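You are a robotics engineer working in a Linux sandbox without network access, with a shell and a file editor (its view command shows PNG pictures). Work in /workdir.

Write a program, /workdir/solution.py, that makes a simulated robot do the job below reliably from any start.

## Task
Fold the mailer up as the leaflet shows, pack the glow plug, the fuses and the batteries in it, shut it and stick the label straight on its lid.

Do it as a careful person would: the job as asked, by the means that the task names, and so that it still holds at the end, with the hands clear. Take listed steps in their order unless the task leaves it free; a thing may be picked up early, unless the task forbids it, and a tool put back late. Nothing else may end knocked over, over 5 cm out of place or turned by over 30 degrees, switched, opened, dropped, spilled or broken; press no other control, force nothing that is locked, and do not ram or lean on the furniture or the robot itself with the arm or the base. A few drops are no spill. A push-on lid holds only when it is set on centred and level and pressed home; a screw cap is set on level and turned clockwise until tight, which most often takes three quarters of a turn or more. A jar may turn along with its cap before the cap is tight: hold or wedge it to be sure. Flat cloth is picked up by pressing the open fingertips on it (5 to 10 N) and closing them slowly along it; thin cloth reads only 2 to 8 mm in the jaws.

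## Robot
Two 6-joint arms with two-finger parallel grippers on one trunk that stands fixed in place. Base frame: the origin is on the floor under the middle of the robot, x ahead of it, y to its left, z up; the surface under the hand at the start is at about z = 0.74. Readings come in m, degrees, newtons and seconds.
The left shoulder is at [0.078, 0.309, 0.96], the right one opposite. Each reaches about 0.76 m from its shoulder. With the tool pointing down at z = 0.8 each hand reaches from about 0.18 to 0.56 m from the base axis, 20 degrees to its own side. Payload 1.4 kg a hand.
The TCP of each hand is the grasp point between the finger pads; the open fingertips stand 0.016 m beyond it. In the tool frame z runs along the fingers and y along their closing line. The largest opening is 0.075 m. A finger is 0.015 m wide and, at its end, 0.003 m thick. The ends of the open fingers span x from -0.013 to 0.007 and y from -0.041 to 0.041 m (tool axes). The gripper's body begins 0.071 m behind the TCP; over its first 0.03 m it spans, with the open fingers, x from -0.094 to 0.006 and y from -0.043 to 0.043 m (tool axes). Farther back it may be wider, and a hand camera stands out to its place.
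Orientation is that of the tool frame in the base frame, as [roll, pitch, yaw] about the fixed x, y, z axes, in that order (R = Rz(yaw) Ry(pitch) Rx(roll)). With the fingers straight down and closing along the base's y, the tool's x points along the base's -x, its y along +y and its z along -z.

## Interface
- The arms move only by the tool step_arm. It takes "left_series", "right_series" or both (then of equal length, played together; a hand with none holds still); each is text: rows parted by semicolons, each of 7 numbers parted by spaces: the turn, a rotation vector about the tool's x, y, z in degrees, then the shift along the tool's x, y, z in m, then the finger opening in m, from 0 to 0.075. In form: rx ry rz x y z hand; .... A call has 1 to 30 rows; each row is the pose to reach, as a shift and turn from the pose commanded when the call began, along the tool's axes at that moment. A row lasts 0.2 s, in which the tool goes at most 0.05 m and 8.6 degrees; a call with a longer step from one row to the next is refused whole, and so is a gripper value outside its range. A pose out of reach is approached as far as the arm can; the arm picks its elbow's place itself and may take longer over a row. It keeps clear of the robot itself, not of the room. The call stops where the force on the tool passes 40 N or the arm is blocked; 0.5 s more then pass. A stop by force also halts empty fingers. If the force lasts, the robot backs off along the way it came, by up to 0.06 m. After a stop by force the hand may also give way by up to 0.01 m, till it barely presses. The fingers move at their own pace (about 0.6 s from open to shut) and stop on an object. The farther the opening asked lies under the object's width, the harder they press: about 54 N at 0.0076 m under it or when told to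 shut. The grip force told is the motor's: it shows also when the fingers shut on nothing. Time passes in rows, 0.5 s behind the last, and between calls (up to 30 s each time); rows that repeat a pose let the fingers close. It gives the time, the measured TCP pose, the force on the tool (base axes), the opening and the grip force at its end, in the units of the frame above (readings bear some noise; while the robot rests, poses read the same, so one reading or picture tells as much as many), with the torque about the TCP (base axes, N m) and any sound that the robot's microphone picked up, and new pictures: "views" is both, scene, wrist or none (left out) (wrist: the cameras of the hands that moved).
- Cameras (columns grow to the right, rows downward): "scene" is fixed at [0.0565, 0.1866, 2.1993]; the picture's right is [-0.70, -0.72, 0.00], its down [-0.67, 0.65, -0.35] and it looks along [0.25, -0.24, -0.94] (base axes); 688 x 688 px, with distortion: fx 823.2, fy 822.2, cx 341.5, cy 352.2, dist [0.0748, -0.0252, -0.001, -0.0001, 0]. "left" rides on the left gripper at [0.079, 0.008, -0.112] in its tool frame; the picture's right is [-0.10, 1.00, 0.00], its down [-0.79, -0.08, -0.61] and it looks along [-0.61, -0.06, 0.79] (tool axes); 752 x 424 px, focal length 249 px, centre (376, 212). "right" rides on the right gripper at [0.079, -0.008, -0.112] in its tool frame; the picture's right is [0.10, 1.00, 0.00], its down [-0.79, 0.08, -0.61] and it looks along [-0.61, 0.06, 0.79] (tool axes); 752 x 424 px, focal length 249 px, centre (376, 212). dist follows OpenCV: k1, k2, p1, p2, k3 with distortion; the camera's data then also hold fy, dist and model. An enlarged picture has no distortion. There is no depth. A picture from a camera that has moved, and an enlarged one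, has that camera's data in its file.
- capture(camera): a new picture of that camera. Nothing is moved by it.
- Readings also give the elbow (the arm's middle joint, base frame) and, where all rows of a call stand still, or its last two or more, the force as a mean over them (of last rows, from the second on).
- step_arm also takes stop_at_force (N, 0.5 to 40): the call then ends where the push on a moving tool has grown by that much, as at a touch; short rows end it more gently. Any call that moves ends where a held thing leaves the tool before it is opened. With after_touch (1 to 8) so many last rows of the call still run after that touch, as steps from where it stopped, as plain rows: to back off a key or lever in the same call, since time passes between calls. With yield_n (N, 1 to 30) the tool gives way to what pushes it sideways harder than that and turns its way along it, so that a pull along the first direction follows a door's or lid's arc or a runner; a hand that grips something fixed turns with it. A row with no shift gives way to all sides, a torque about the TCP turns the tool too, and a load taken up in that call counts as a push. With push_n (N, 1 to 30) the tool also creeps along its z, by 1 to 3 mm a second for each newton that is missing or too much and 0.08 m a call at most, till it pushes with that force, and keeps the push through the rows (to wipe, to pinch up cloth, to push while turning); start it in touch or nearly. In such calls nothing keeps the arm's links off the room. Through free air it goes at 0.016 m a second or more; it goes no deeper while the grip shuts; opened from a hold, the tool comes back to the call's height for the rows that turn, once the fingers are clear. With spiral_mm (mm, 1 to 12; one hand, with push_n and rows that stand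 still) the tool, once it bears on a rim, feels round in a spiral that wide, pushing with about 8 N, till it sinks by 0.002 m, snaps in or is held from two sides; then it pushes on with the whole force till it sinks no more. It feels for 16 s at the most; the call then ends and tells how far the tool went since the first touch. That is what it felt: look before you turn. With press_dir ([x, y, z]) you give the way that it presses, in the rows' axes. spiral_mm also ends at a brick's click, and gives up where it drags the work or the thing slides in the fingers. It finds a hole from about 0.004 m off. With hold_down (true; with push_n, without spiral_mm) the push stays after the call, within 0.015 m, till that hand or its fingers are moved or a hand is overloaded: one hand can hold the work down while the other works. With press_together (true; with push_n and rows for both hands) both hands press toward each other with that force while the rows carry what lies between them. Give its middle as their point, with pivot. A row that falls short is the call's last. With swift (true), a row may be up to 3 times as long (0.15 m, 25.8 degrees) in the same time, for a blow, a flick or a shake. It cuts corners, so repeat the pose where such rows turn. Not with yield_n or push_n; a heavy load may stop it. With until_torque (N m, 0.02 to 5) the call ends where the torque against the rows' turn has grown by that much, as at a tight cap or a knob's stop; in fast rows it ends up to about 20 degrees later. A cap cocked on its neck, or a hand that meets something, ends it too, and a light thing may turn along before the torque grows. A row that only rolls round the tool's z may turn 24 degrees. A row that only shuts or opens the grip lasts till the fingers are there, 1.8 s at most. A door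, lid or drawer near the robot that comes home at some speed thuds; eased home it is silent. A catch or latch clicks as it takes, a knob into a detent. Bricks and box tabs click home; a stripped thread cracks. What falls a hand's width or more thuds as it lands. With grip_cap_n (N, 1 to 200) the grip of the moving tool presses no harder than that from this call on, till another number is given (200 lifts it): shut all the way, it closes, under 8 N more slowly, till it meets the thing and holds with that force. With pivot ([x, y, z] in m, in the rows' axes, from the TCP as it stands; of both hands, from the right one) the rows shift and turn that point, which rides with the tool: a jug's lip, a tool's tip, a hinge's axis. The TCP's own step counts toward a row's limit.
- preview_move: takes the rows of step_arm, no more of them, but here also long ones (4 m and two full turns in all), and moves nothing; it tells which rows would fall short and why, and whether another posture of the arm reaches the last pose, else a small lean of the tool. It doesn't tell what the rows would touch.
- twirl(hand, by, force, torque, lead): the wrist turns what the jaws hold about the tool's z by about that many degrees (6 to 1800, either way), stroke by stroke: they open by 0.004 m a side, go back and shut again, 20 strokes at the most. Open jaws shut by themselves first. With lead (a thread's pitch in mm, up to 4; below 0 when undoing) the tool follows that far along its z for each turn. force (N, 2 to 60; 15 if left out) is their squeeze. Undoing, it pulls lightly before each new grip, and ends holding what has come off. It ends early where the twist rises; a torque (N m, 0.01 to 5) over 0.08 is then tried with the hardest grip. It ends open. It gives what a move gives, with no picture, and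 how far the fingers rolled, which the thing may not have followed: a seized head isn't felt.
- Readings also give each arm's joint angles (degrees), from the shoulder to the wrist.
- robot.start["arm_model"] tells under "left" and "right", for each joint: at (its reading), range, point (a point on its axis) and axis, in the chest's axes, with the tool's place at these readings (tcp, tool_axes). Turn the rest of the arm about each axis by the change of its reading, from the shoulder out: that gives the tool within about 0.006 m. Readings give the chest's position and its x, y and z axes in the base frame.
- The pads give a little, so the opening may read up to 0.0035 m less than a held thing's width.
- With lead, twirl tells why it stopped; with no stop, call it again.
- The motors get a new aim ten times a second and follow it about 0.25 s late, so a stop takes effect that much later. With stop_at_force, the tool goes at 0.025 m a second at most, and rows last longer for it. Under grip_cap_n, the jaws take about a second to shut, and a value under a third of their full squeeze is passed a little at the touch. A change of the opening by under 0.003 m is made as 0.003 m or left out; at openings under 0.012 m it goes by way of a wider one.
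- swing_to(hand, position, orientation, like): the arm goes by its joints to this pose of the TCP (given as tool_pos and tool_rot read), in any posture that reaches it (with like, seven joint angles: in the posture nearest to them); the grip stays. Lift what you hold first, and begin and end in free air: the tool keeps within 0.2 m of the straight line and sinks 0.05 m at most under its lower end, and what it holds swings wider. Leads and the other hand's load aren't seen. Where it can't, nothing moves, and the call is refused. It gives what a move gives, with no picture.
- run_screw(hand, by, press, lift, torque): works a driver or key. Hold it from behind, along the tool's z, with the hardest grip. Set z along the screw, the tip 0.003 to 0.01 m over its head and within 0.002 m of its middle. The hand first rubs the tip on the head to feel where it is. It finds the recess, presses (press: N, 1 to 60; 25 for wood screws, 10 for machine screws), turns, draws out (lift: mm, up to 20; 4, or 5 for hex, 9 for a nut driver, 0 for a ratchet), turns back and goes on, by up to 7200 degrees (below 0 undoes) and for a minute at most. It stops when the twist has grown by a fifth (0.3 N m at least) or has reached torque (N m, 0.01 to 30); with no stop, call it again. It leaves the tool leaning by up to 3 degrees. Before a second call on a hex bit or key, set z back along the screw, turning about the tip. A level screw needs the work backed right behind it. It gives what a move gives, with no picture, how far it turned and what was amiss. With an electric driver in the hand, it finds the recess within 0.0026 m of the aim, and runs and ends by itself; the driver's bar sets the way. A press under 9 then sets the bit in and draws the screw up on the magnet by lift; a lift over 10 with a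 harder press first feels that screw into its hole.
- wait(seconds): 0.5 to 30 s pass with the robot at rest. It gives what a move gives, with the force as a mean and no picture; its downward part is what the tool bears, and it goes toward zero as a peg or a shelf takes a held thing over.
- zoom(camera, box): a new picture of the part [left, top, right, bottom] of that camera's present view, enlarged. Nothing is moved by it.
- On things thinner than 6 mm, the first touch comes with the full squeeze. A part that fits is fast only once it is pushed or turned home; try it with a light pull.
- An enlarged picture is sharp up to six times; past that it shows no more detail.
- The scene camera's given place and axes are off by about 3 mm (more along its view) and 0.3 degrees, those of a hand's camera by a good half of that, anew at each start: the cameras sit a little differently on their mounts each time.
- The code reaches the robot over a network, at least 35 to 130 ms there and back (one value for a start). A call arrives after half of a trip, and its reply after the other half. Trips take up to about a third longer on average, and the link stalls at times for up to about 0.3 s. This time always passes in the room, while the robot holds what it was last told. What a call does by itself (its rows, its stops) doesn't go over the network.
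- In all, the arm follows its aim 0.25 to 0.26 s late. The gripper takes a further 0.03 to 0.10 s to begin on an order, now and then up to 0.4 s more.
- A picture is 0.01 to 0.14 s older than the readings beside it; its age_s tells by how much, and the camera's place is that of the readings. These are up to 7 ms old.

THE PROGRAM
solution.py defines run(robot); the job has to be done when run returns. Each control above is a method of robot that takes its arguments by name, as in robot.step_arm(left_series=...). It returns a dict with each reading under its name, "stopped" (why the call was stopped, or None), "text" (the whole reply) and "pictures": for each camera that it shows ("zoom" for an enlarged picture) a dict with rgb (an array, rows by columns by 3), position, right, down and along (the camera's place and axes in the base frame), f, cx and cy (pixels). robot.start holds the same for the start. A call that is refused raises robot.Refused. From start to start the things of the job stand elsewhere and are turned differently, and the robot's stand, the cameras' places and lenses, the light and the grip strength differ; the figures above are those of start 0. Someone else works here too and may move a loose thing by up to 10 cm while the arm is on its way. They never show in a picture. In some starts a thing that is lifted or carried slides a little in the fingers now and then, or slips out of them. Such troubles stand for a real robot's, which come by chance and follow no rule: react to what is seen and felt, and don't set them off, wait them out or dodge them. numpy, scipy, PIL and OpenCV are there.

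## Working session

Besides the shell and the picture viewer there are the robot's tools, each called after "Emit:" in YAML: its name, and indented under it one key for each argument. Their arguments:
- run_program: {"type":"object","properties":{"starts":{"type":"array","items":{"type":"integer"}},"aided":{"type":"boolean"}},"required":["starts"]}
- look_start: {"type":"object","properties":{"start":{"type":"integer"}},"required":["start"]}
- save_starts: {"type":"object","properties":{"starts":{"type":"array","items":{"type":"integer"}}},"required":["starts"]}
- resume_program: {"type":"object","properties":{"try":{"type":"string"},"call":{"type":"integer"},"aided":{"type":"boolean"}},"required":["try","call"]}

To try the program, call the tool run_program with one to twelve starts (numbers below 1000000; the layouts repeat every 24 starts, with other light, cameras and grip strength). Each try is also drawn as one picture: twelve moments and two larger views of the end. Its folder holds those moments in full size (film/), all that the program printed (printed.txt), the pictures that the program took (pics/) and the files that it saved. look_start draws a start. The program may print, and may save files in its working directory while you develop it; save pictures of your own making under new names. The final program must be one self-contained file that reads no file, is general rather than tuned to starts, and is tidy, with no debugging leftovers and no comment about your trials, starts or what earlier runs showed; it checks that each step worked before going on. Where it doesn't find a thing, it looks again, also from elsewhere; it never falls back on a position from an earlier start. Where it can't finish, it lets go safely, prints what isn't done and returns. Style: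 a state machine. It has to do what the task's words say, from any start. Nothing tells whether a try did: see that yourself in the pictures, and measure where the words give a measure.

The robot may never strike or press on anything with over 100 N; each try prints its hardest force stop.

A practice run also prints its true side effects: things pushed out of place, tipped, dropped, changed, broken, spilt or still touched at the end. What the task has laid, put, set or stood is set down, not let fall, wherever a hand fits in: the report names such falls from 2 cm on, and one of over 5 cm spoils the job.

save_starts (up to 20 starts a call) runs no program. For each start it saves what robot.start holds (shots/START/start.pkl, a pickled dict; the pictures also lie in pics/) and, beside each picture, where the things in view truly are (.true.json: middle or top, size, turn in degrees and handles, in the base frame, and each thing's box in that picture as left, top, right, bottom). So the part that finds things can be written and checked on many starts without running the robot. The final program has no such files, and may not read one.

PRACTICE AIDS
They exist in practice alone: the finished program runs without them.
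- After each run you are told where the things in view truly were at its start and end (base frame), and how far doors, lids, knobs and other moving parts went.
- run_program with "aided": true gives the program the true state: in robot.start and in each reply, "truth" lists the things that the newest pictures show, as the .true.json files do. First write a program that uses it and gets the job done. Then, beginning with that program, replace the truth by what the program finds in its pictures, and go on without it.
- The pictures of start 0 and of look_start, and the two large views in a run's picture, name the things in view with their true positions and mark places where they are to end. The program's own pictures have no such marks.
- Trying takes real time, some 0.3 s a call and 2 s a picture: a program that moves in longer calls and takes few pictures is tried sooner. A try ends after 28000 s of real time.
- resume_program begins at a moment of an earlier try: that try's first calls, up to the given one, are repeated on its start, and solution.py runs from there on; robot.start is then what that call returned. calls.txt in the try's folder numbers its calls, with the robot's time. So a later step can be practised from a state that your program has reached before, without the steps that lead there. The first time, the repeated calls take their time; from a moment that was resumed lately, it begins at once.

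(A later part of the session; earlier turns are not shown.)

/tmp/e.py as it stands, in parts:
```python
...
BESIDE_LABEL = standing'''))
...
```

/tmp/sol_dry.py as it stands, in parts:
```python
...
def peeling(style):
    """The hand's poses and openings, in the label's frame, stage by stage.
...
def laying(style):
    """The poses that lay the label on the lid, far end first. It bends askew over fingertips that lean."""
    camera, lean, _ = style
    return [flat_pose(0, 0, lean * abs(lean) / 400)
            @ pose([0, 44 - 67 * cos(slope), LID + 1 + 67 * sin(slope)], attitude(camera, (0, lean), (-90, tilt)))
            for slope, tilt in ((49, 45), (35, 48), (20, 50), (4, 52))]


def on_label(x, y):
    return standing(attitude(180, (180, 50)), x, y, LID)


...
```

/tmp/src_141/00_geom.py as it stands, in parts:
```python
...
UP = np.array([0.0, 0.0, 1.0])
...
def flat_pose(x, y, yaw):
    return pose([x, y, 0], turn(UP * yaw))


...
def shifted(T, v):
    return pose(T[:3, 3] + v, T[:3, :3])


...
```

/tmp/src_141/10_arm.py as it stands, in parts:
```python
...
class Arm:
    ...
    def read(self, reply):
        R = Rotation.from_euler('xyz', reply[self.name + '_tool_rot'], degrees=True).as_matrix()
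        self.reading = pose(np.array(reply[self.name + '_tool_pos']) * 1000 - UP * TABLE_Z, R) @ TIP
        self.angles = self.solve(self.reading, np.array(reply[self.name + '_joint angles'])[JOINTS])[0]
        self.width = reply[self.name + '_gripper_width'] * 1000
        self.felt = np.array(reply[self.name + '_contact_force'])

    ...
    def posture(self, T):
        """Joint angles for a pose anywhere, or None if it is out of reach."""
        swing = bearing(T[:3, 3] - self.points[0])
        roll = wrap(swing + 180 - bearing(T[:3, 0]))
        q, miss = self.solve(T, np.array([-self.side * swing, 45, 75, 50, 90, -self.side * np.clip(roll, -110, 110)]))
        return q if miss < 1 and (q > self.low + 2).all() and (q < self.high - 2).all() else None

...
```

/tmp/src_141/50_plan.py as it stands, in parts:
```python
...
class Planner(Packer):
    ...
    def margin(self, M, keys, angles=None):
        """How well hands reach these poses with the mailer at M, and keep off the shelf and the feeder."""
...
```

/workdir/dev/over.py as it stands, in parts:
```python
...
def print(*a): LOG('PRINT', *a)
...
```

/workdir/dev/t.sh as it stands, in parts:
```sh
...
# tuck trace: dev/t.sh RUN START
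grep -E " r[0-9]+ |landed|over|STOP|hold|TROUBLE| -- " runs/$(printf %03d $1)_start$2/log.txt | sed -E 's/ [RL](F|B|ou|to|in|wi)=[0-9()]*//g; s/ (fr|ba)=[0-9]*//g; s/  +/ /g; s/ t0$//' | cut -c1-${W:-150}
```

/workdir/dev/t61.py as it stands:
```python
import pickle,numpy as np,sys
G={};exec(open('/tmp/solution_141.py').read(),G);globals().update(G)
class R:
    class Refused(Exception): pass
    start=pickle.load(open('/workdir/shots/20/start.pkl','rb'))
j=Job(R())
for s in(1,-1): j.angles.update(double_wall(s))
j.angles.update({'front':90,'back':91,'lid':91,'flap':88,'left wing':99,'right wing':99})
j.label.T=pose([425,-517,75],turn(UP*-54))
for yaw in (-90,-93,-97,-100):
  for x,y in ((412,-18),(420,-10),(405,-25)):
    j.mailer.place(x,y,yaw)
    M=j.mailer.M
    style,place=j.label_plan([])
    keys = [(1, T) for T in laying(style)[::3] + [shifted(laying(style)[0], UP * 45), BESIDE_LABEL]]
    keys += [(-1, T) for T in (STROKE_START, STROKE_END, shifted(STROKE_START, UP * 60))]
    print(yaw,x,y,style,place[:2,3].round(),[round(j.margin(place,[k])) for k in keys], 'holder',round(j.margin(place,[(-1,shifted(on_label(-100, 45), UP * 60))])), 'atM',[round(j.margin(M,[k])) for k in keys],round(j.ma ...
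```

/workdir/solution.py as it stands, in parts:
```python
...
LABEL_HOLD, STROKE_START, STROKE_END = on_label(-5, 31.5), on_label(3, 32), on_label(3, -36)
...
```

```bash
cd /workdir && sed -n 215,620p src/40_skills.py
```

```text
        self.rig.play(Path(holder).grip(opening).to(T, holder.force, rows=3).dwell())
        self.mailer.expect(wanted, 5)

    def withdraw(self, height, *arms):
        self.rig.play(*[self.up(arm, height) for arm in arms])
        self.look()

    def touch(self, move):
        """One hand holds the mailer, and the other comes against the card where the bend begins."""
        arm, holder, bend = self.hand[move.sign], self.hand[-move.sign], move.bend
        if move.holding == 'pinch':
            self.park(arm)
            self.approach(90, (holder, move.held))
            self.pinch(holder, move.held)
            self.rig.play(Path(holder).to(holder.true_pose(), -UP * 16, rows=2))
            self.approach(80, (arm, move.above))
        elif move.holding == 'clamp':
            self.approach(90, (holder, move.held), (arm, move.above))
            self.clamp(holder, -move.sign)
        else:
            self.approach(80, (holder, move.held), (arm, move.above))
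            self.hold(holder, move.held, np.clip(4.5 * bend.push, 19, HOLD), bend.aside(bend.start) * min(6, 2 + bend.inward))
        self.mailer.expect({name: self.angles[name] for name in bend.outcome(bend.start)}, 5)
        self.mailer.expect({bend.crease: bend.start}, UNSURE)
        error = self.slip_behind(arm, move)
        if isinstance(bend, Lift):
            bend.shift += np.clip(error, -6, 6)
        elif np.linalg.norm(error) > 15:
            raise Trouble('the fingers did not get behind the ' + bend.panel)

    def slip_behind(self, arm, move):
        """Brings the fingers down beside the card and in against it, and tells by how much they miss their place.

        A fingertip that is pushed along the table sticks to it; it then comes again, a little higher.
        """
        bend, lifting = move.bend, isinstance(move.bend, Lift)
        touch, aside, opening = bend.pose(bend.start), bend.aside(bend.start), bend.opening(bend.start)
        height = touch[2, 3] - standing(touch[:3, :3], 0, 0, 0, opening)[2, 3]
        down = -UP * np.interp(height, [0, 3], [3.5 if lifting else 1, 0])
        path = Path(arm).grip(opening).to(self.at(move.above))
        for rise in (0, 1.5, 3, 4.5):
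            path.to(self.at(blend(move.above, move.beside, 0.75))).to(self.at(shifted(move.beside, UP * rise)), down, rows=2)
            self.rig.play(path.to(self.at(shifted(touch, UP * rise)), down - self.way(aside) * bend.inward, rows=3).dwell())
            error, path = self.where(arm)[:3, 3] - touch[:3, 3], Path(arm)
            LOG('touch', bend.crease, error, 'F', self.mailer.M[:3, :3].T @ arm.felt, 'h', height, 'rise', rise)
            if lifting or height > 8 or error @ aside < 8 or arm.felt[2] < 4:
                break
        return error

    def follow(self, arm, bend, start, goal):
        path = Path(arm)
        for angle in np.linspace(start, goal, int((goal - start) / 11) + 2)[1:]:
            path.grip(bend.opening(angle)).to(self.at(bend.pose(angle)), self.way(bend.force(angle)), 10 if isinstance(bend, Lift) else 30)
        return path

    def stroke(self, arm, bend, goal):
        """Bends a crease towards the goal, harder while the fingers lag behind, and tells the angle reached."""
        angles = np.arange(bend.start, goal + 30)
        places = np.array([bend.pose(angle)[:3, 3] for angle in angles])
        marks = [bend.start] + [mark for mark in bend.marks if bend.start + 20 < mark < goal - 12] + [goal] * 4
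        for start, mark in zip(marks, marks[1:]):
            self.rig.play(self.follow(arm, bend, start, mark))
            here = self.where(arm)[:3, 3]
            misses = np.linalg.norm(places - here, axis=1)
            reached = angles[misses.argmin()]
            REP('   stroke %.0f/%.0f off %.0f push %.1f out %.1f' % (reached, mark, misses.min(), bend.push, bend.outward), arm)
            if misses.min() > 32 or reached > goal - 2 - bend.inward / 2:
                break
            along, across = bend.directions(reached)
            bend.push += np.clip(0.2 * (bend.pose(mark)[:3, 3] - here) @ across, -1, 2)
            if reached > 50:
                bend.outward += np.clip(0.2 * (places[misses.argmin()] - here) @ along, -1, 2.5)
        return reached

    def release(self, arm, bend, angle):
        """The fingers go back with the card until it stays, and get clear of it."""
        path, rest = Path(arm), bend.left_at(angle)
        for step in np.linspace(angle, rest, int((angle - rest) / 15) + 2)[1:]:
            path.to(self.at(shifted(bend.pose(step), bend.aside(step) * 12 * isinstance(bend, Lift))))
        self.mailer.expect(bend.outcome(angle), 6)
        self.rig.play(path.by(self.way(bend.aside(rest)) * 12).by(-path.pose[:3, 2] * 55))

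    def fold(self, move):
        """Bends a crease past the angle at which it is to stay, lets it set, and looks at it."""
        arm = self.hand[move.sign]
        self.touch(move)
        reached = self.stroke(arm, move.bend, move.goal)
        if move.goal > 60:
            self.rig.wait(3)
            REP('   dwell', arm)
        self.release(arm, move.bend, reached)
        self.let_off(move)

    def let_off(self, move):
        """Both hands rise from the mailer after a move, and look at it."""
        arm, holder = self.hand[move.sign], self.hand[-move.sign]
        if move.holding == 'pinch':
            self.rig.play(self.up(arm, 90))
            self.unpinch(holder)
        self.withdraw(90, arm, holder)

    def prise(self, move, aside):
        """Presses on the card, draws the other finger in to a flat panel's edge, and tips the hand back."""
        arm, bend = self.hand[move.sign], move.bend
        bend.first = shifted(bend.first, [aside, 0, 0])
        self.park(self.other(arm))
        self.approach(50, (arm, bend.first))
        T, rest = self.at(bend.first), bend.left_at(move.goal)
        self.rig.play(Path(arm).grip(OPEN).to(shifted(T, UP * 8), rows=3))
        self.rig.settle(arm, shifted(T, UP * 8))
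        for _ in range(4):
            self.rig.play(Path(arm).to(T, -UP * 2, rows=2).to(T, -UP * 16, rows=3).dwell())
            self.rig.play(Path(arm).grip(OPEN - 13).dwell(3), grip_cap_n=25)
            REP('prise', arm)
            bend.first, bend.width = pose(self.where(arm)[:3, 3], bend.first[:3, :3]), arm.width
            path = Path(arm).grip(40).dwell(2)
            for angle in np.linspace(bend.start, move.goal, 8)[1:]:
                path.to(self.at(bend.pose(angle)), -UP * 18)
            self.rig.play(path.dwell(2), grip_cap_n=9)
            REP('prised', arm)
            if arm.width > 48:      # the edge has not slipped from the finger
                break
            self.rig.play(Path(arm).by(NO_FORCE, force=-UP * 6).grip(OPEN).dwell(3))
        self.mailer.expect({bend.crease: rest}, UNSURE)
        self.rig.play(Path(arm).to(self.at(bend.pose(rest)), -UP * 4).grip(OPEN).dwell(2))
        self.rig.play(Path(arm).by(self.way(AWAY[bend.panel]) * 4).by(UP * 60), grip_cap_n=200)
        self.look()

    def roll(self, move):
        """Raises a side, rolls it in between the front and the back wall, and draws its tabs into their slots."""
        arm, roll = self.hand[move.sign], move.bend
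        self.touch(move)
        self.rig.play(self.follow(arm, roll, roll.start, 90))
        self.set_walls(move, 88)
        self.rig.play(self.follow(arm, roll, 90, 155))
        if any(self.curl(move, goal) for goal in (88, 86.5, 89)):
            self.rig.play(self.follow(arm, roll, 220, move.goal).dwell())
            REP('rolled', arm)
            self.set_walls(move, 90.5)
            self.mailer.expect({roll.crease: 57, roll.top: 50, roll.panel: 62}, UNSURE)
            self.lock(arm, move.sign)
        else:
            self.mailer.expect({roll.crease: min(50, self.angles[roll.crease]), roll.top: 45, roll.panel: 15}, UNSURE)
        self.rig.play(self.up(arm, 80 if self.tabs[move.sign] else 125))
        REP('up', arm)
        self.let_off(move)

    def curl(self, move, goal):
        """Turns the inner wall down between the front and the back wall, set to this angle. Tells whether it has passed.

        If these lean in, it lands on them; if they lean out, their ears stand in its way.
        """
        arm, roll = self.hand[move.sign], move.bend
        for _ in range(2):
            self.mailer.expect({name: roll.angles(155)[name] for name in (roll.crease, roll.top, roll.panel)}, 10)
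            self.mailer.expect({SIDES[move.sign] + ear: 90 for ear in (' front ear', ' back ear')}, 5)
            self.look()
            REP('at155 est %.1f %.1f' % (self.angles['front'], self.angles['back']), arm, self.hand[-move.sign])
            if self.angles[roll.crease] < 70:
                return False
            if max(abs(self.angles[name] - goal) for name in WALLS) < 2:
                break
            self.set_walls(move, goal)
        self.rig.play(self.follow(arm, roll, 155, 220).dwell(2))
        REP('curled', arm)
        if self.where(arm)[2, 3] < roll.pose(220)[2, 3] + 13:
            return True
        self.rig.play(Path(arm).grip(roll.opening(155)).to(self.at(roll.pose(155)), rows=4))
        return False

    def lock(self, arm, sign):
        """Fingers astride a rolled side work at it until its tabs click home, and open."""
        place = np.minimum(arm.true_pose()[:3, 3], [np.inf, np.inf, 20])
        for pinch in (8, 6, 10, 5, 8):
            self.squeeze(arm, sign, place)
            if 4 < arm.width < 11:
                self.mailer.expect(double_wall(sign), 0)
                if self.tabs[sign] + self.rig.clicks < 2:
                    self.rock(arm, sign)
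                if self.tabs[sign] + self.rig.clicks < 2:
                    self.draw_down(arm, pinch)
            if arm.width < 4 or self.rig.clicks:
                break
            path = Path(arm).to(arm.true_pose()).grip(arm.width + 6).dwell()
            self.rig.play(path.by(UP * (20 - path.pose[2, 3]), step=5).dwell() if abs(path.pose[2, 3] - 20) > 7 else path)
        self.count_tabs(sign)
        self.rig.play(Path(arm).to(arm.true_pose(), rows=2).grip(arm.width + 22).dwell(2), grip_cap_n=200)

    def count_tabs(self, sign):
        """Puts the clicks down to a side's tabs. Two of them lock it, and two locked sides the walls between them."""
        self.tabs[sign] += self.rig.clicks
        self.rig.clicks = 0
        if self.tabs[sign]:
            self.mailer.know(double_wall(sign), 3 * (self.tabs[sign] < 2))
        if min(self.tabs[1], self.tabs[-1]) >= 2:
            self.mailer.know(dict.fromkeys(WALLS, 90), 0)

    def squeeze(self, arm, sign, place):
        """Shuts a double wall. The hand rocks outward meanwhile, which lifts the tabs over the base."""
        inward, outward, upright = (pose(place, self.way(leaning(31, lean, sign))) for lean in (-7, 4, 0))
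        self.rig.play(Path(arm).to(inward, step=10).grip(0).dwell(2).to(outward, rows=3).dwell().to(upright).dwell(), grip_cap_n=25)
        REP('squeezed', arm)

    def rock(self, arm, sign):
        """Tilts the hand that grips a shut double wall inward, which levers the inner wall down into its slots."""
        inward, upright = (pose(arm.true_pose()[:3, 3], self.way(leaning(31, lean, sign))) for lean in (-10, 0))
        self.rig.play(Path(arm).to(inward, -UP * 15, rows=4).dwell(2).to(upright, -UP * 5, rows=2).dwell())
        REP('rocked', arm)

    def draw_down(self, arm, pinch):
        """Grips a shut double wall so lightly that the fingers slide down it, and take the inner wall along."""
        self.rig.play(Path(arm).to(arm.true_pose()).grip(arm.width + 4).dwell())
        self.rig.play(Path(arm).grip(0).dwell(4), grip_cap_n=pinch)
        REP('regripped %d' % pinch, arm)
        self.rig.play(Path(arm).by(-UP * 2, force=-UP * 21, rows=5).dwell())
        REP('slid', arm)

    def seat(self, arm, sign, y):
        """Presses a double wall down by its top, which drives its tabs home."""
        T = standing(leaning(28, 0, sign), sign * 88.5, y, WALL + 1)
        self.approach(85, (arm, T))
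        self.hold(arm, T, 18)
        self.rig.play(Path(arm).dwell(3))
        self.count_tabs(sign)
        self.withdraw(85, arm)

    def relock(self, arm, sign):
        """Takes a double wall between the fingers again, and works at its tabs."""
        T = pose([sign * 88, 0, 20], leaning(31, 0, sign))
        self.approach(85, (arm, T))
        self.rig.play(Path(arm).grip(36).dwell(3).to(self.at(T), step=15))
        self.lock(arm, sign)
        self.withdraw(90, arm)

    def crease_flap(self, arm, holder, sign):
        """Takes the flap between the fingers and turns it over as far as the wrist allows."""
        def grasp(lid, flap):
            return self.at(on_flap({**self.angles, 'lid': lid, 'flap': flap}, sign))

        def through(*stages):
            path = Path(arm)
            for lid, flap in between(stages):
                path.to(grasp(lid, flap))
            return path

        T = on_flap(self.angles, sign)
        self.approach(80, (arm, shifted(T, -T[:3, 2] * 55)), (holder, on_wall(-sign)))
        self.hold(holder, on_wall(-sign), 20)
        start = self.angles['lid'], self.angles['flap']
        self.pinch(arm, on_flap(self.angles, sign), 52)
        far = next((flap for flap in range(104, 60, -2) if arm.solve(grasp(-14, flap + 4), arm.aim)[1] < 1), 60)
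        self.rig.play(through(start, (-14, far)).dwell(2))
        REP('turned %d' % far, arm)
        self.rig.wait(2)
        self.rig.play(through((-14, far), (0, KEPT * far)))
        self.unpinch(arm)
        self.mailer.expect({'flap': KEPT * far, 'lid': 0}, UNSURE)
        self.withdraw(90, holder)

    def astride(self, arm, sign, panel, *stages):
        """The path through stages of lid angle, flap angle, the hand's lean, its opening, and its push along the lid and down."""
        path = Path(arm)
        for lid, flap, lean, opening, along, down in between(stages):
            T = on_corner({**self.angles, 'lid': lid, 'flap': flap}, sign, lean, opening, panel)
            path.grip(opening).to(self.at(T), self.way([0, sin(lid), -cos(lid)]) * along - UP * down)
        return path

    def tuck(self, arm, holder, sign):
        """Pinches the corner of lid and flap, and brings it down so that the flap goes in behind the front wall."""
        def over(height):
            return shifted(on_corner(self.angles, sign, 11 + height / 3, 50, 'flap'), UP * height)

        self.approach(85, (arm, over(30)), (holder, on_wall(-sign)))
        self.hold(holder, on_wall(-sign), 20)
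        lid, flap = self.angles['lid'], self.angles['flap']
        self.rig.play(Path(arm).grip(50).to(self.at(over(15)), rows=3))
        self.rig.settle(arm, self.at(over(15)), 2)
        self.rig.play(Path(arm).to(self.at(over(0)), -UP, rows=2))
        REP('landed', arm)
        low = 76, FLAP_STOP, 42, 39, 3.5, 3
        lids = np.maximum([5, 8, 14, 24, 45], lid - np.array([4, 7, 8, 6, 0]))
        leans = np.interp(lids, [5, 14, 24, 45, 76], [10, 3, 0, 15, 42])
        stages = zip(lids, (flap + 15, 95, FLAP_STOP, FLAP_STOP, FLAP_STOP), leans, (50, 50, 44, 39, 39), (5, 6, 7, 7, 5), (0, 0, 0, 0, 1))
        self.rig.play(self.astride(arm, sign, 'flap', (lid, flap, 11, 50, 1, 0), *stages, low), grip_cap_n=15)
        REP('over', arm)
        if gap(arm.true_pose(), arm.forward(arm.aim))[0] > 25:
            self.wings_enough = max(self.wings_enough, min(self.angles[side + ' wing'] for side in SIDES.values()) + 3)
            raise Trouble('a wing does not go in')
        self.rig.play(self.up(holder, 110))
        home = (77, 105, 18, 42, 0, 3), (80, 95, 15, 58, 0, 4), (91, 90, 15, 58, 0, 14)
        self.rig.play(self.astride(arm, sign, 'lid', low, *home).dwell(3), grip_cap_n=200)
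        self.rig.play(self.up(arm, 140))
        self.mailer.expect({'lid': 88, 'flap': 90}, UNSURE)
        self.review()

    def passable(self, arm, poses):
        """These poses, up to the first in which a hand cannot work on the mailer."""
        def fits(T):
            home, X = arm.points[0] - T[:3, 3], arm.body(T, UPPER_POINTS)
            return (abs(wrap(bearing(T[:3, 0]) - bearing(home))) < 120 and np.linalg.norm(home[:2]) < 575
                    and X[:, 2].min() > 15 and shelf_distance(X) > 30 and self.room(arm.body(T)) > 12
                    and all(arm.posture(step) is not None for step in (T, raised(T, 90))))

        return list(takewhile(fits, poses))

    def trail(self, arm, spot, course):
        """The poses in which a fingertip can follow a spot of the mailer along a course, as far as it can."""
        places, best = [apply(M, spot) for M in course], []
        places = list(takewhile(lambda place: place[0] > self.near and np.linalg.norm((place - arm.points[0])[:2]) < 590, places))
        if len(places) < 2:
            return best
        home = bearing(arm.points[0] - places[0])
        for lean, camera in product((22, 36, 10, 50), (0, 50 * arm.side, -50 * arm.side, 95 * arm.side, -95 * arm.side)):
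            poses = [standing(attitude(home + camera, (home, lean)), *place) for place in places]
            if len(best) < len(poses) and self.passable(arm, [poses[len(best)]]) and self.clearance(arm, poses[:1], UPPER_POINTS) > 12:
                best = max(best, self.passable(arm, poses), key=len)
        return best

    def land(self, *tracks):
        """Sets shut fingers down, with care, at the starts of their tracks, and presses."""
        self.rig.play(*[Path(arm).grip(0).to(shifted(track[0], UP * 12), rows=3) for arm, track in tracks])
        for arm, track in tracks:
            self.rig.settle(arm, shifted(track[0], UP * 12), 2)
        self.rig.play(*[Path(arm).to(track[0], -UP * 2, rows=2).to(track[0], -UP * DRAG, rows=3).dwell() for arm, track in tracks])
        LOG('landed', *[((arm.true_pose() - track[0])[:3, 3], arm.felt) for arm, track in tracks])

    def haul(self, *tracks, down=0.0):
        """Hands follow their tracks in step, pressing down with this force, and make up for their lag in the end."""
        paths = [Path(arm) for arm, _ in tracks]
        for path, (_, track) in zip(paths, tracks):
            for A, B in zip(track, track[1:]):
                step = (B - A)[:3, 3]
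                path.to(B, down * (0.5 * step / max(np.linalg.norm(step), 8) - UP), 45, rows=2)
        self.rig.play(*[path.dwell() for path in paths])
        for _ in range(2):
            lags = [(arm, (track[-1] - arm.true_pose())[:3, 3] * [1, 1, 0]) for arm, track in tracks]
            REP('hauling lag %s' % [round(np.linalg.norm(lag)) for _, lag in lags], *[arm for arm, _ in lags])
            if not 5 < max(np.linalg.norm(lag) for _, lag in lags) < 40:
                break
            self.rig.play(*[Path(arm).by(lag, force=arm.force, rows=2).dwell() for arm, lag in lags])

    def lift_off(self, *arms):
        """Hands that have slid something relax where they are, and rise."""
        self.rig.play(*[Path(arm).to(arm.true_pose(), rows=3).by(UP * 80) for arm in arms])

    def reach_for(self, *tracks):
        """Takes hands above the starts of their tracks, and tells how these now lie; none if the mailer has been moved."""
        before = self.mailer.M
        self.approach(90, *[(arm, inv(before) @ track[0]) for arm, track in tracks])
        if max(gap(before, self.mailer.M)) > 20:
            return []
        return [(arm, [self.at(inv(before) @ T) for T in track]) for arm, track in tracks]

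    def steer(self, course):
        """Takes the mailer by its front wall along a course of poses, as far as one grip reaches."""
        tracks = [(arm, self.passable(arm, [M @ on_front(self.angles, camera, 18, 15) for M in course]))
                  for camera in (0, 180) for arm in self.nearest_first()]
        arm, track = longest(tracks)
        G = inv(course[0]) @ track[0]
        self.park(self.other(arm), beyond=track)
        if self.reach_for((arm, track)):
            self.pinch(arm, G, force=20)
            held, start = shifted(G, (self.where(arm) - G)[:3, 3] * [1, 1, 0]), arm.true_pose()
            self.haul((arm, [M @ held for M in course[:len(track)]]))
            self.mailer.follow(held[:3, 3], arm.true_pose()[:3, 3], turn_of((arm.true_pose() @ inv(start))[:3, :3])[2])
            self.unpinch(arm)
            self.look()

    def slide(self, course):
        """Slides the mailer along a straight course with a fingertip, as far as it reaches."""
        spots = sorted(flat_spots(self.angles), key=lambda spot: np.linalg.norm(spot - MIDDLE[:3, 3]))[:6]
        arm, track = longest((arm, self.trail(arm, spot, course)) for spot in spots for arm in self.nearest_first())
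        self.park(self.other(arm), beyond=track)
        self.drag_mailer((arm, track))

    def swivel(self, course):
        """Turns the mailer along a course with a fingertip of each hand, as far as they reach. Tells whether they do at all."""
        def clear(ends):
            lines = [np.linspace(arm.points[0], T[:3, 3], 12)[:, :2] for arm, T in zip(arms, ends)]
            return apart(*lines) > 170 and apart(*[arm.body(T) for arm, T in zip(arms, ends)]) > 60

        def leverage(steps):
            return (len(steps) - 1) * gap(*steps[0])[0] if steps else 0

        arms, best = (self.left, self.right), []
        pairs = product(*[[self.trail(arm, spot, course[:9]) for spot in flat_spots(self.angles)] for arm in arms])
        for steps in sorted((list(zip(*pair)) for pair in pairs), key=leverage, reverse=True):
            if leverage(steps) > leverage(best):
                best = max(best, list(takewhile(clear, steps)), key=leverage)
        if best:
            self.drag_mailer(*zip(arms, zip(*best)))
        return bool(best)

    def drag_mailer(self, *tracks):
        """Fingertips drag the mailer along their tracks. It slips a little under them."""
        LOG('tracks', *[(arm.name, (inv(self.mailer.M) @ track[0])[:2, 3], track[0][:2, 3], track[-1][:2, 3], len(track), round(bearing(track[0][:3, 0])), round(np.degrees(np.arccos(-track[0][2, 2])))) for arm, track in tracks])
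        if tracks := self.reach_for(*tracks):
            self.land(*tracks)
            before = np.array([arm.true_pose()[:3, 3] for arm, _ in tracks])
            self.haul(*tracks, down=DRAG)
            after = before + 0.8 * ([arm.true_pose()[:3, 3] for arm, _ in tracks] - before)
            twist = wrap(bearing(after[-1] - after[0]) - bearing(before[-1] - before[0]))
            self.mailer.follow(apply(inv(self.mailer.M), before.mean(0)), after.mean(0), twist)
            LOG('hauled', self.mailer.x[24:27], true_place())
            self.lift_off(*[arm for arm, _ in tracks])
            self.look()
```

```bash
cd /workdir && cat > dev/t62.py <<'E'
exec(open('dev/t61.py').read().split('for yaw')[0])
for style in ((180,0,56),(180,20,56),(180,-20,56),(180,0,45)):
  kr=[(1, T) for T in laying(style)[::3] + [shifted(laying(style)[0], UP * 45), BESIDE_LABEL]]
  kl=[(-1, T) for T in (STROKE_START, STROKE_END, shifted(STROKE_START, UP * 60),shifted(on_label(-100, 45), UP * 60),LABEL_HOLD)]
  poses = [j.label.T @ stage[end][0] for stage in peeling(style) for end in (0, -1)]
  ps=[j.right.posture(T) for T in poses]
  print(style,'peel',None if any(q is None for q in ps) else 3*np.minimum(ps-j.right.low,j.right.high-ps).min())
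  for yaw in (-83,-90,-97,-104):
    for x in (390,425,460):
      print('  ',yaw,x,' '.join('%d:%4d/%4d'%(y,j.margin(flat_pose(x,y,yaw),kr),j.margin(flat_pose(x,y,yaw),kl)) for y in (-90,-130,-170,-210,-250)))
E
python3 dev/t62.py
```

```text
(180, 0, 56) peel 43.68857179931592
   -83 390 -90:  16/ 143 -130:  20/ 143 -170:  10/ 123 -210:-100/  84 -250:-100/  25
   -83 425 -90:  28/ 141 -130:  42/ 121 -170:  32/  87 -210:  26/  38 -250:  26/-100
   -83 460 -90:  37/ 111 -130:  52/  81 -170:  56/  36 -210:  50/-100 -250:  40/-100
   -90 390 -90:-100/ 132 -130:   6/ 135 -170:  13/ 103 -210:-100/  58 -250:-100/-100
   -90 425 -90:-100/ 127 -130:  19/  98 -170:  34/  59 -210:  24/-100 -250:  21/-100
   -90 460 -90:  12/  84 -130:  28/  48 -170:  45/-100 -210:  48/-100 -250:  45/-100
   -97 390 -90:-100/ 123 -130:-100/ 112 -170:-100/  76 -210:-100/  21 -250:-100/-100
   -97 425 -90:-100/ 100 -130:-100/  68 -170:  11/  18 -210:  27/-100 -250:  19/-100
   -97 460 -90:-100/  47 -130:-100/-100 -170:  20/-100 -210:  39/-100 -250:  43/-100
   -104 390 -90:-100/ 113 -130:-100/  82 -170:-100/  38 -210:-100/-100 -250:-100/-100
   -104 425 -90:-100/  61 -130:-100/  23 -170:-100/-100 -210:-100/-100 -250:  23/-100
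   -104 460 -90:-100/-100 -130:-100/-100 -170:-100/-100 -210:  13/-100 -250:  33/-100
(180, 20, 56) peel None
   -83 390 -90:  33/ 143 -130:  25/ 143 -170:  23/ 123 -210:  27/  84 -250:  39/  25
   -83 425 -90:  56/ 141 -130:  49/ 121 -170:  47/  87 -210:  51/  38 -250:  50/-100
   -83 460 -90:  65/ 111 -130:  74/  81 -170:  72/  36 -210:  60/-100 -250:  40/-100
   -90 390 -90:  25/ 132 -130:  19/ 135 -170:  13/ 103 -210:  14/  58 -250:  22/-100
   -90 425 -90:  39/ 127 -130:  42/  98 -170:  37/  59 -210:  38/-100 -250:  44/-100
   -90 460 -90:  44/  84 -130:  59/  48 -170:  61/-100 -210:  62/-100 -250:  46/-100
   -97 390 -90:   9/ 123 -130:  11/ 112 -170:   7/  76 -210:-100/  21 -250:   8/-100
   -97 425 -90:  17/ 100 -130:  33/  68 -170:  30/  18 -210:  28/-100 -250:  31/-100
   -97 460 -90:  23/  47 -130:  38/-100 -170:  54/-100 -210:  52/-100 -250:  51/-100
   -104 390 -90:-100/ 113 -130:-100/  82 -170:-100/  38 -210:-100/-100 -250:-100/-100
   -104 425 -90:-100/  61 -130:  11/  23 -170:  27/-100 -210:  21/-100 -250:  22/-100
   -104 460 -90:-100/-100 -130:  16/-100 -170:  32/-100 -210:  45/-100 -250:  46/-100
(180, -20, 56) peel 98.11205999664472
   -83 390 -90:-100/ 143 -130:-100/ 143 -170:-100/ 123 -210:  11/  84 -250:-100/  25
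   -83 425 -90:-100/ 141 -130:-100/ 121 -170:  14/  87 -210:  31/  38 -250:  24/-100
   -83 460 -90:-100/ 111 -130:   6/  81 -170:  27/  36 -210:  48/-100 -250:  40/-100
   -90 390 -90:-100/ 132 -130:-100/ 135 -170:-100/ 103 -210:-100/  58 -250:  13/-100
   -90 425 -90:-100/ 127 -130:-100/  98 -170:-100/  59 -210:-100/-100 -250:  33/-100
   -90 460 -90:-100/  84 -130:-100/  48 -170:-100/-100 -210:  18/-100 -250:  42/-100
   -97 390 -90:-100/ 123 -130:-100/ 112 -170:-100/  76 -210:-100/  21 -250:-100/-100
   -97 425 -90:-100/ 100 -130:-100/  68 -170:-100/  18 -210:-100/-100 -250:-100/-100
   -97 460 -90:-100/  47 -130:-100/-100 -170:-100/-100 -210:-100/-100 -250:  10/-100
   -104 390 -90:-100/ 113 -130:-100/  82 -170:-100/  38 -210:-100/-100 -250:-100/-100
   -104 425 -90:-100/  61 -130:-100/  23 -170:-100/-100 -210:-100/-100 -250:-100/-100
   -104 460 -90:-100/-100 -130:-100/-100 -170:-100/-100 -210:-100/-100 -250:-100/-100
(180, 0, 45) peel 51.153295162511824
   -83 390 -90:  16/ 143 -130:  20/ 143 -170:  10/ 123 -210:-100/  84 -250:-100/  25
   -83 425 -90:  28/ 141 -130:  42/ 121 -170:  32/  87 -210:  26/  38 -250:  26/-100
   -83 460 -90:  37/ 111 -130:  52/  81 -170:  56/  36 -210:  50/-100 -250:  40/-100
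   -90 390 -90:-100/ 132 -130:   6/ 135 -170:  13/ 103 -210:-100/  58 -250:-100/-100
   -90 425 -90:-100/ 127 -130:  19/  98 -170:  34/  59 -210:  24/-100 -250:  21/-100
   -90 460 -90:  12/  84 -130:  28/  48 -170:  45/-100 -210:  48/-100 -250:  45/-100
   -97 390 -90:-100/ 123 -130:-100/ 112 -170:-100/  76 -210:-100/  21 -250:-100/-100
   -97 425 -90:-100/ 100 -130:-100/  68 -170:  11/  18 -210:  27/-100 -250:  19/-100
   -97 460 -90:-100/  47 -130:-100/-100 -170:  20/-100 -210:  39/-100 -250:  43/-100
   -104 390 -90:-100/ 113 -130:-100/  82 -170:-100/  38 -210:-100/-100 -250:-100/-100
   -104 425 -90:-100/  61 -130:-100/  23 -170:-100/-100 -210:-100/-100 -250:  23/-100
   -104 460 -90:-100/-100 -130:-100/-100 -170:-100/-100 -210:  13/-100 -250:  33/-100
```

```bash
cd /workdir && grep -v -E "s (step_arm|wait|capture|swing_to)$" runs/141_start*/calls.txt | head; for s in 1020 1021 1022 1023 1024 1025 1026 1027 1028 1029 1030 1031; do echo $s $(grep -n swing_to runs/141_start$s/calls.txt | awk '{printf "%s ", $2}'); done; cat dev/mk.py; cat dev/x9b.py | head -150
```

```text
1020 2.7 6.1 1282.0 1285.1
1021 5.4 8.8 374.4
1022 3.6 7.0 642.6 644.7 902.8 904.8 1144.0 1147.2
1023 2.8 5.4 739.3 741.1 1196.9 1199.8
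1024 3.0 6.2 735.9 745.2 1095.0 1097.9
1025 2.9 6.5 208.8 210.7 652.2 654.1 828.4 1146.7 1149.7
1026 7.2 10.3 1256.6 1259.6
1027 3.1 5.3
1028 3.0 6.4 1316.7 1319.6
1029 3.1 6.3 772.9 1055.0 1057.9
1030 2.9 6.4 262.9 390.4 738.4 740.4 1186.1 1189.1
1031 3.0 6.7 353.2 355.2 908.6 1198.7 1201.7
# usage: mk.py exp.py [run:statename ...]   builds solution.py from src + overlay + exp, embedding saved states
import sys,glob,zlib,base64,os
s=''.join(open(f).read() for f in sorted(glob.glob('/workdir/src/*.py')))
if len(sys.argv)>1:
    for a,b in (("EDGE_PANEL[seen])\n\n    def improve","EDGE_PANEL[seen], U, np.full(len(U), number))\n\n    def improve"),("hidden, panel = map","hidden, panel, U, number = map"),("        self.matched, self.missed = int","        self.marks = U, good, rim, hidden, number\n        self.matched, self.missed = int"),("        if fit.matched < 50 or","        self.last_fit = fit\n        if fit.matched < 50 or")):
        assert s.count(a)==1,a;s=s.replace(a,b)
    s+=open('/workdir/dev/over.py').read()+open('/workdir/dev/'+sys.argv[1]).read()
    for a in sys.argv[2:]:
        r,n=a.split(':')
        for f in sorted(glob.glob('/workdir/runs/%s_*/state_%s*_%s.pkl'%(r.split('@')[0].zfill(3),''.join(r.split('@')[1:]),n))):
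            _,st,t,_=os.path.basename(f).split('_',3);d=os.path.dirname(f)
            s+='STATES[(%s,%s)]=%r\n'%(st,t,base64.b64encode(zlib.compress(open(f,'rb').read())))
            print(os.path.basename(d),os.path.basename(f))
else: s=''.join(l for l in s.splitlines(True) if not l.strip().startswith(('LOG(','REP(')))
open('/workdir/solution.py','w').write(s);compile(s,'solution.py','exec')
_step=Job.step
def step(self,state):
    n=DEV.n;t=time.time();A=dict(self.angles);new=_step(self,state)
    if DEV.n>n or getattr(DEV,'dry',0) and state!='take_stock' and time.time()-t>1:
        DEV.states=getattr(DEV,'states',0)+1;M=self.mailer.M;T=true_angles()
        LOG('--',state,*(['>',new] if new!='take_stock' else []),'|',*['%s=%.0f%s'%(short(k),v,'(%.0f)'%T[k] if k in T else '') for k,v in self.angles.items() if abs(v-A[k])>3 or abs(v-T.get(k,v))>6],'@%.0f,%.0f,%.0f'%(M[0,3],M[1,3],bearing(M[:3,0])),*([true_place()] if T else []),'c%d'%(DEV.n+DEV.snap))
        if not getattr(DEV,'dry',0):
            if DEV.snap: SNAP(230)
            SAVE('%s%d'%(new,DEV.n))
    return 'done' if new in DEV.stop else new
Job.step=step;DEV.stop=();DEV.snap=False
def experiment(robot):
    w,name=begin(robot,Job)
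    if name: Job.survey=lambda self:name.rstrip('0123456789').replace('done','take_stock')
    w.run()
```

```bash
cd /workdir && grep -H TROUBLE runs/1[1-4]?_*/log.txt | sed 's/runs\///; s/\/log.txt//' | cut -c1-190 | tail -40; ls runs | sed 's/_.*//' | uniq -c | tail -22 | tr '\n' ' '
```

```text
112_start123:729.6 TROUBLE roll_sides Trouble('stopped in row 6 (right hand): the force on the tool passed its limit at 40 N (the readings are from after the stop); the commanded pose is now
112_start127:951.1 TROUBLE move_carton Trouble('stopped in row 6 (left hand): the arm was blocked; the commanded pose is now the measured one') 
112_start127:1014.1 TROUBLE move_carton Trouble('stopped in row 19 (left hand): the arm was blocked; the commanded pose is now the measured one') 
114_start121:1355.4 TROUBLE shut_lid Trouble('the left hand did not come down on the card') 
125_start131:1114.4 TROUBLE pack Trouble('the batteries was missed') 
125_start131:1183.6 TROUBLE pack Trouble('the batteries was missed') 
125_start133:151.0 TROUBLE move_mailer Trouble('stopped in row 17 (right hand): the force on the tool passed its limit at 40 N (the readings are from after the stop); the commanded pose is n
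125_start135:244.9 TROUBLE raise_walls Trouble('stopped in row 1 (left hand): the force on the tool passed its limit at 40 N (the readings are from after the stop); the commanded pose is now
125_start135:276.9 TROUBLE raise_walls Trouble('stopped in row 1 (left hand): the force on the tool passed its limit at 40 N (the readings are from after the stop); the commanded pose is now
125_start147:216.4 TROUBLE move_mailer Trouble('the mailer is out of reach') 
125_start147:230.5 TROUBLE move_mailer Trouble('the mailer is out of reach') 
125_start147:240.8 TROUBLE move_mailer Trouble('the mailer is out of reach') 
125_start147:250.8 TROUBLE move_mailer Trouble('the mailer is out of reach') 
125_start147:260.7 TROUBLE move_mailer Trouble('the mailer is out of reach') 
125_start147:270.9 TROUBLE move_mailer Trouble('the mailer is out of reach') 
125_start147:281.1 TROUBLE move_mailer Trouble('the mailer is out of reach') 
125_start147:291.4 TROUBLE move_mailer Trouble('the mailer is out of reach') 
125_start147:301.4 TROUBLE move_mailer Trouble('the mailer is out of reach') 
125_start150:1009.6 TROUBLE pack Trouble('the fuses was missed') 
125_start150:1363.0 TROUBLE peel_label Trouble('stopped in row 1 (right hand): the force on the tool passed its limit at 40 N (the readings are from after the stop); the commanded pose is no
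129_start139:653.1 TROUBLE roll_sides Trouble('the fingers did not get behind the left inner') 
129_start144:429.9 TROUBLE raise_walls Trouble('stopped in row 10 (right hand): the force on the tool passed its limit at 40 N (the readings are from after the stop); the commanded pose is n
131_start1018:307.9 TROUBLE move_mailer Trouble('stopped in row 5 (right hand): the force on the tool passed its limit at 40 N (the readings are from after the stop); the commanded pose is n
138_start204:1014.0 TROUBLE set_carton_in Trouble('stopped in row 9 (left hand): the held thing left the tool; the commanded pose is now the measured one') 
138_start205:441.4 TROUBLE move_carton Trouble('the fuses cannot be moved') 
138_start205:505.6 TROUBLE move_carton Trouble('the fuses cannot be moved') 
138_start205:564.9 TROUBLE move_carton Trouble('the fuses cannot be moved') 
138_start210:622.8 TROUBLE fold_ears Trouble('the fingers did not get behind the right front ear') 
138_start210:662.1 TROUBLE fold_ears Trouble('the fingers did not get behind the right front ear') 
138_start210:1511.8 TROUBLE peel_label Trouble('stopped in row 2 (right hand): the force on the tool passed its limit at 40 N (the readings are from after the stop); the commanded pose is no
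138_start210:1598.9 TROUBLE peel_label Trouble('the label cannot be found') 
138_start210:1680.6 TROUBLE peel_label Trouble('the label cannot be found') 
138_start211:333.2 TROUBLE raise_walls Trouble('stopped in row 10 (left hand): the force on the tool passed its limit at 40 N (the readings are from after the stop); the commanded pose is no
138_start213:725.1 TROUBLE roll_sides Trouble('the fingers did not get behind the left inner') 
138_start213:757.1 TROUBLE roll_sides Trouble('the fingers did not get behind the left inner') 
138_start214:659.6 TROUBLE roll_sides Trouble('the fingers did not get behind the right inner') 
138_start214:730.6 TROUBLE roll_sides Trouble('the fingers did not get behind the right inner') 
138_start214:765.4 TROUBLE roll_sides Trouble('the fingers did not get behind the right inner') 
138_start214:802.2 TROUBLE roll_sides Trouble('the fingers did not get behind the right inner') 
139_start214:1097.2 TROUBLE set_carton_in Trouble('stopped in row 17 (left hand): the held thing left the tool; the commanded pose is now the measured one') 
      1 120       1 121       1 122       1 123       1 124      10 125       1 126       1 127       1 128      10 129      12 130       1 131       1 132       1 133       1 134       1 135       1 136       1 137      12 138       1 139       1 140      12 141 
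```

```bash
cd /workdir && sed -n 48,300p src/45_goods.py
```

```text
class Packer(Worker):
    """Handles the cartons, with the left hand, and the label, with the right one. Their poses are in the base frame."""

    def __init__(self, robot):
        super().__init__(robot)
        self.load = None        # the carton in the left hand, and the hand's pose for setting it on the table

    def spot(self, thing, picture):
        """Notes where a picture just taken shows a thing, and tells whether it does."""
        C = self.mailer.camera(picture)
        T = thing.sight(picture, C)
        LOG('  spot', thing.name, picture.camera, None if T is None else (T[:3, 3], round(bearing(T[:3, 0]))))
        if T is None or not (180 < T[0, 3] < 850 and abs(T[1, 3]) < 680) or picture.camera != 'scene' and gap(C, T)[0] > 600:
            return False
        thing.T = T @ flat_pose(0, 0, 180) if thing is not self.label and thing.T is not None and T[:3, 0] @ thing.T[:3, 0] < 0 else T
        return True

    def viewpoint(self, arm, place):
        """A free pose from which a hand's camera has this place in the middle of its view, or None."""
        home = bearing(arm.points[0] - place)
        for lean, camera in product((0, 15, 30, 45), (0, 50, -50)):
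            R = attitude(home + camera, (home, lean))
            T = pose(place - R[:, 2] * 180, R)
            if arm.posture(T) is not None and self.clearance(arm, [T]) > 25:
                return T
        return None

    def find(self, *things):
        """Seeks things from where the cameras are, and then searches for those that do not show."""
        for camera in ('scene',) + HANDS:
            if things:
                picture = self.rig.picture(camera)
                things = [thing for thing in things if not self.spot(thing, picture)]
        for thing in things:
            self.search(thing)

    def search(self, thing):
        """Takes a hand's camera over the place where a thing was last seen, and then all over the table, until it shows."""
        arm = self.right if thing is self.label else self.left
        places = [] if thing.T is None else [thing.T[:3, 3]]
        for place in places + [np.array([x, y * arm.side, thing.height]) for x, y in PLACES_TO_SEARCH]:
            if (T := self.viewpoint(arm, place)) is not None:
                self.go((arm, T), height=120)
                if any(self.spot(thing, self.rig.picture(camera)) for camera in (arm.name, 'scene')):
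                    return
        raise Trouble('the %s cannot be found' % thing.name)

    def close_in(self, arm, thing, T, opening, height=100):
        """Takes a hand to a pose near a thing and looks at it from there. Tells whether it lies where it was thought to.

        What twice shows only from further off is taken to lie where it shows from there.
        """
        before = thing.T
        self.go((arm, T), height=height)
        self.rig.play(Path(arm).grip(opening).dwell(3 if opening else 1))
        thing.overlooked = 0 if self.spot(thing, self.rig.picture(arm.name)) else thing.overlooked + 1
        if thing.overlooked % 3:
            self.rig.play(self.up(arm, height))
            self.search(thing)
            return False
        return gap(before, thing.T)[0] < 35 and gap(before, thing.T)[1] < 15

    def dragging(self, carton, way):
        """The poses in which shut fingers can drag a carton along a way, or None."""
        arm = self.left
        home = bearing(arm.points[0] - way[0][:3, 3])
        for lean in (15, 0, 30, 42, 54):
            for camera in (0, 50, -50, 95, -95):
                R = attitude(home + camera, (home, lean))
                poses = [standing(R, *T[:2, 3], carton.size[2]) for T in way]
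                keys = [raised(poses[0], 80), *poses[::3], poses[-1], raised(poses[-1], 80)]
                if (all(arm.posture(T) is not None and shelf_distance(arm.body(T)) > 30 for T in keys)
                        and self.clearance(arm, keys, UPPER_POINTS, carton) > 14):
                    return poses
        return None

    def drag(self, carton, poses):
        """Slides a carton over the table with a fingertip that passes these poses."""
        arm, before = self.left, carton.T
        if not self.close_in(arm, carton, raised(poses[0], 75), 0):
            return
        poses = [shifted(T, (carton.T - before)[:3, 3] * [1, 1, 0]) for T in poses]
        self.land((arm, poses))
        start = arm.true_pose()
        self.haul((arm, poses), down=DRAG)
        carton.T = shifted(carton.T, (arm.true_pose() - start)[:3, 3] * [1, 1, 0])
        LOG('dragged', carton.T[:3, 3], arm.true_pose()[2, 3])
        self.lift_off(arm)
        if not self.spot(carton, self.rig.picture(arm.name)):
            self.find(carton)

    def carton_grasp(self, carton, *places):
        """The best grasp, in its own frame, on a carton in all of these poses; or None if there is none."""
        arm, found = self.left, []
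        fingers = np.vstack([finger_points(carton.size[1] + 22)[::3], HAND_POINTS])
        for lean in carton.leans:
            for camera in (0, 180):
                G = standing(attitude(camera, (camera, lean)), 0, 0, 4 - carton.height)
                poses = [shifted(T @ G, UP * z) for T in places for z in (0, 40, 90)] + [stood_off(places[0] @ G)]
                if all(arm.posture(step) is not None for step in poses):
                    found.append((min(self.clearance(arm, poses, fingers, carton), 14), -len(found), G))
        return max(found)[2] if found and max(found)[0] > 6 else None

    def pick(self, carton, G, rest):
        """Takes hold of a carton. rest is the pose in which it is to be set down if it does not go into the mailer."""
        arm, width = self.left, carton.size[1]
        if not self.close_in(arm, carton, stood_off(carton.T @ G), width + 24):
            return
        T = carton.T @ G
        for z in (22, 0):
            self.rig.play(Path(arm).to(shifted(T, UP * z), rows=3))
            self.rig.settle(arm, shifted(T, UP * z), 2)
        self.rig.play(Path(arm).grip(0).dwell(6), grip_cap_n=GENTLE)
        LOG('gripped', carton.name, arm.width, apply(inv(carton.T), arm.true_pose()[:3, 3]))
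        if abs(arm.width - width + 1) > 5:
            raise Trouble('the fingers missed the %s' % carton.name)
        arm.shape = np.vstack([HAND_POINTS, apply(inv(G), carton.corners)])
        self.load, carton.T = (carton, rest @ G), None

    def unload(self, T):
        """Lowers the carton in the hand the last of the way to a pose, and opens the fingers."""
        arm, (carton, _) = self.left, self.load
        self.rig.play(Path(arm).to(T, step=8).by(NO_FORCE, force=-UP * 1.5).dwell(), loaded=True)
        REP('set', arm)
        self.rig.play(Path(arm).to(arm.true_pose()).grip(carton.size[1] + 7).dwell(2))
        self.load, arm.shape = None, HAND_POINTS

    def put_back(self):
        """Sets the carton in the hand down on the table: at its place, or where there is room near it."""
        arm = self.left
        places = [shifted(self.load[1], [x, y, 0]) for y in (0, 60, 120) for x in (0, -60, 60) if y + self.load[1][1, 3] < 530]
        places = [T for T in places if all(arm.posture(shifted(T, UP * z)) is not None for z in (0, 40))]
        T = max(places or [self.load[1]], key=lambda T: min(10, self.clearance(arm, [T, shifted(T, UP * 40)])))
        self.go((arm, shifted(T, UP * 40)), height=48, loaded=True)
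        self.unload(T)
        self.rig.play(self.up(arm, 90))

    def set_in(self):
        """Sets the carton in the hand down at its place in the mailer."""
        arm, (carton, _) = self.left, self.load
        upper = np.vstack([finger_points(carton.size[1] + 6)[400:], UPPER_POINTS])

        def over(T, z):
            return shifted(T, [0, -max(0, z - 26) / 3, z])

        berths = [shifted(T, UP * (CARD + 1 - (arm.shape @ T[2, :3]).min())) for T in carton.berths()]
        T = max(berths, key=lambda T: min(7, self.clearance(arm, [self.at(over(T, z)) for z in range(0, 81, 10)], upper)))
        self.approach(90, (arm, over(T, 80)), loaded=True)
        for z in (62, 26):
            self.rig.play(Path(arm).to(self.at(over(T, z)), step=12), loaded=True)
            self.rig.settle(arm, self.at(over(T, z)), 2.5, 2)
        self.unload(self.at(T))
        self.rig.play(Path(arm).to(self.at(over(T, 26)), step=13).to(self.at(over(T, 85))))

    def inspect(self):
        """Looks into the mailer, notes which cartons are in it, and tells the pose of the front one if it shows well."""
        self.approach(0, (self.left, OVERVIEW))
        picture = self.rig.picture('left')
        C = inv(self.mailer.M) @ self.mailer.camera(picture)
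        for carton in self.cartons:
            carton.packed = carton.shows_inside(picture, C)
        LOG('inside', [carton.packed for carton in self.cartons])
        return self.cartons[0].sight(picture, pose(-UP * CARD) @ C)

    def nudge(self, T):
        """Pushes the carton that has this pose in the mailer towards the front wall."""
        arm, x, y = self.left, np.clip(T[0, 3], -15, 15), min(T[1, 3] + 21, 22)
        behind = standing(attitude(180, (180, 12), (-90, np.interp(y, [0, 18], [20, 28]))), x, y, CARD + 4)
        pushed = standing(attitude(180, (180, 12), (-90, 13)), x, -15, CARD + 4)
        self.rig.play(Path(arm).to(self.at(shifted(behind, [0, -14, 70]))).to(self.at(shifted(behind, UP * 28)), step=14))
        self.rig.settle(arm, self.at(shifted(behind, UP * 28)), 2)
        self.rig.play(Path(arm).to(self.at(behind), step=8).dwell().to(self.at(pushed), step=6))
        self.rig.settle(arm, self.at(pushed), 3, 2)
        REP('pushed', arm)
        self.rig.play(Path(arm).by(self.way([0, 7, 0])).by(UP * 25).to(self.at(OVERVIEW)))

    def by_label(self, stage, step):
        """The right hand's path through a stage of peeling."""
        path = Path(self.right)
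        for T, opening in stage:
            path.grip(opening).to(self.label.T @ T, step=step)
        return path

    def face_label(self, style):
        """Takes the open hand close to the label's free end. Tells whether the label lies where it was thought to."""
        far, near, *_ = peeling(style)
        if not self.close_in(self.right, self.label, self.label.T @ far[0][0], far[0][1], 150):
            return False
        self.rig.play(self.by_label(near, 12))
        self.spot(self.label, self.rig.picture('right'))
        return True

    def peel(self, style):
        """Takes the label by its free end and peels it off the feeder."""
        arm, (*_, astride, taking, lifting) = self.right, peeling(style)
        arm.shape = np.vstack([HAND_POINTS, LABEL_POINTS])
        self.rig.play(self.by_label(astride, 12))
        self.rig.settle(arm, self.label.T @ astride[0][0], 2)
        LOG(dev_snap('astride'))
        self.rig.play(self.by_label(taking, 5), grip_cap_n=200)
        LOG(dev_snap('taken'))
        self.rig.play(self.by_label(lifting[:1], 4).dwell(3))
        LOG(dev_snap('shut'))
        self.rig.play(self.by_label(lifting[1:], 8))
        LOG('peeled', arm.width, dev_snap('peeled'))

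    def label_left_behind(self, style):
        """Whether the label still shows on the feeder, from where peeling ends."""
        T = self.label.T @ peeling(style)[-1][-1][0]
        if gap(self.right.true_pose(), T)[0] > 25:
            self.go((self.right, T), height=150)
        picture = self.rig.picture('right')
        return Label(on_feeder=False).sight(picture, self.mailer.camera(picture)) is not None

    def lay(self, style):
        """Lays the label in the fingers on the lid, and lets it go while the other hand holds it down."""
        arm, holder, poses = self.right, self.left, laying(style)
        self.rig.play(self.up(arm, 160))
        self.approach(0, (arm, shifted(poses[0], UP * 45)), (holder, shifted(on_label(-100, 45), UP * 60)))
        self.rig.play(Path(arm).to(self.at(shifted(poses[0], UP * 8)), rows=3))
        self.rig.settle(arm, self.at(shifted(poses[0], UP * 8)))
        for T in poses:
            self.rig.play(Path(arm).to(self.at(T), step=6))
        REP('laid', arm)
        self.rig.play(Path(holder).to(self.at(shifted(LABEL_HOLD, UP * 25))))
        self.hold(holder, LABEL_HOLD, 6)
        across = arm.true_pose()[:3, 1]
        path = Path(arm).grip(16).by(8 * across * np.sign(across[2]), rows=2).dwell(2)
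        self.rig.play(path.by(self.way([0, -30, 0]), step=6).by(self.way([30, -20, 40])))
        arm.shape = HAND_POINTS

    def smooth(self):
        """Strokes the label down from end to end, while the other hand holds the mailer."""
        arm, holder = self.left, self.right
        self.rig.play(self.up(arm, 85))
        self.approach(85, (arm, STROKE_START), (holder, BESIDE_LABEL))
        self.hold(holder, BESIDE_LABEL, 16)
        self.hold(arm, STROKE_START, 7)
        self.rig.play(Path(arm).to(self.at(STROKE_END), self.way([0, -0.5, -7]), step=10).dwell())
        REP('wiped', arm)
        self.withdraw(120, arm, holder)

    def label_on_lid(self):
        """The label's pose in the mailer's frame as the cameras show it on the lid, or None."""
        for camera in HANDS + ('scene',):
            picture = self.rig.picture(camera)
            T = Label(LID, on_feeder=False).sight(picture, inv(self.mailer.M) @ self.mailer.camera(picture))
            LOG('  on lid', camera, None if T is None else (T[:3, 3], bearing(T[:3, 0])))
            if T is not None and np.linalg.norm(T[:2, 3]) < 90:
                return T
        return None
```

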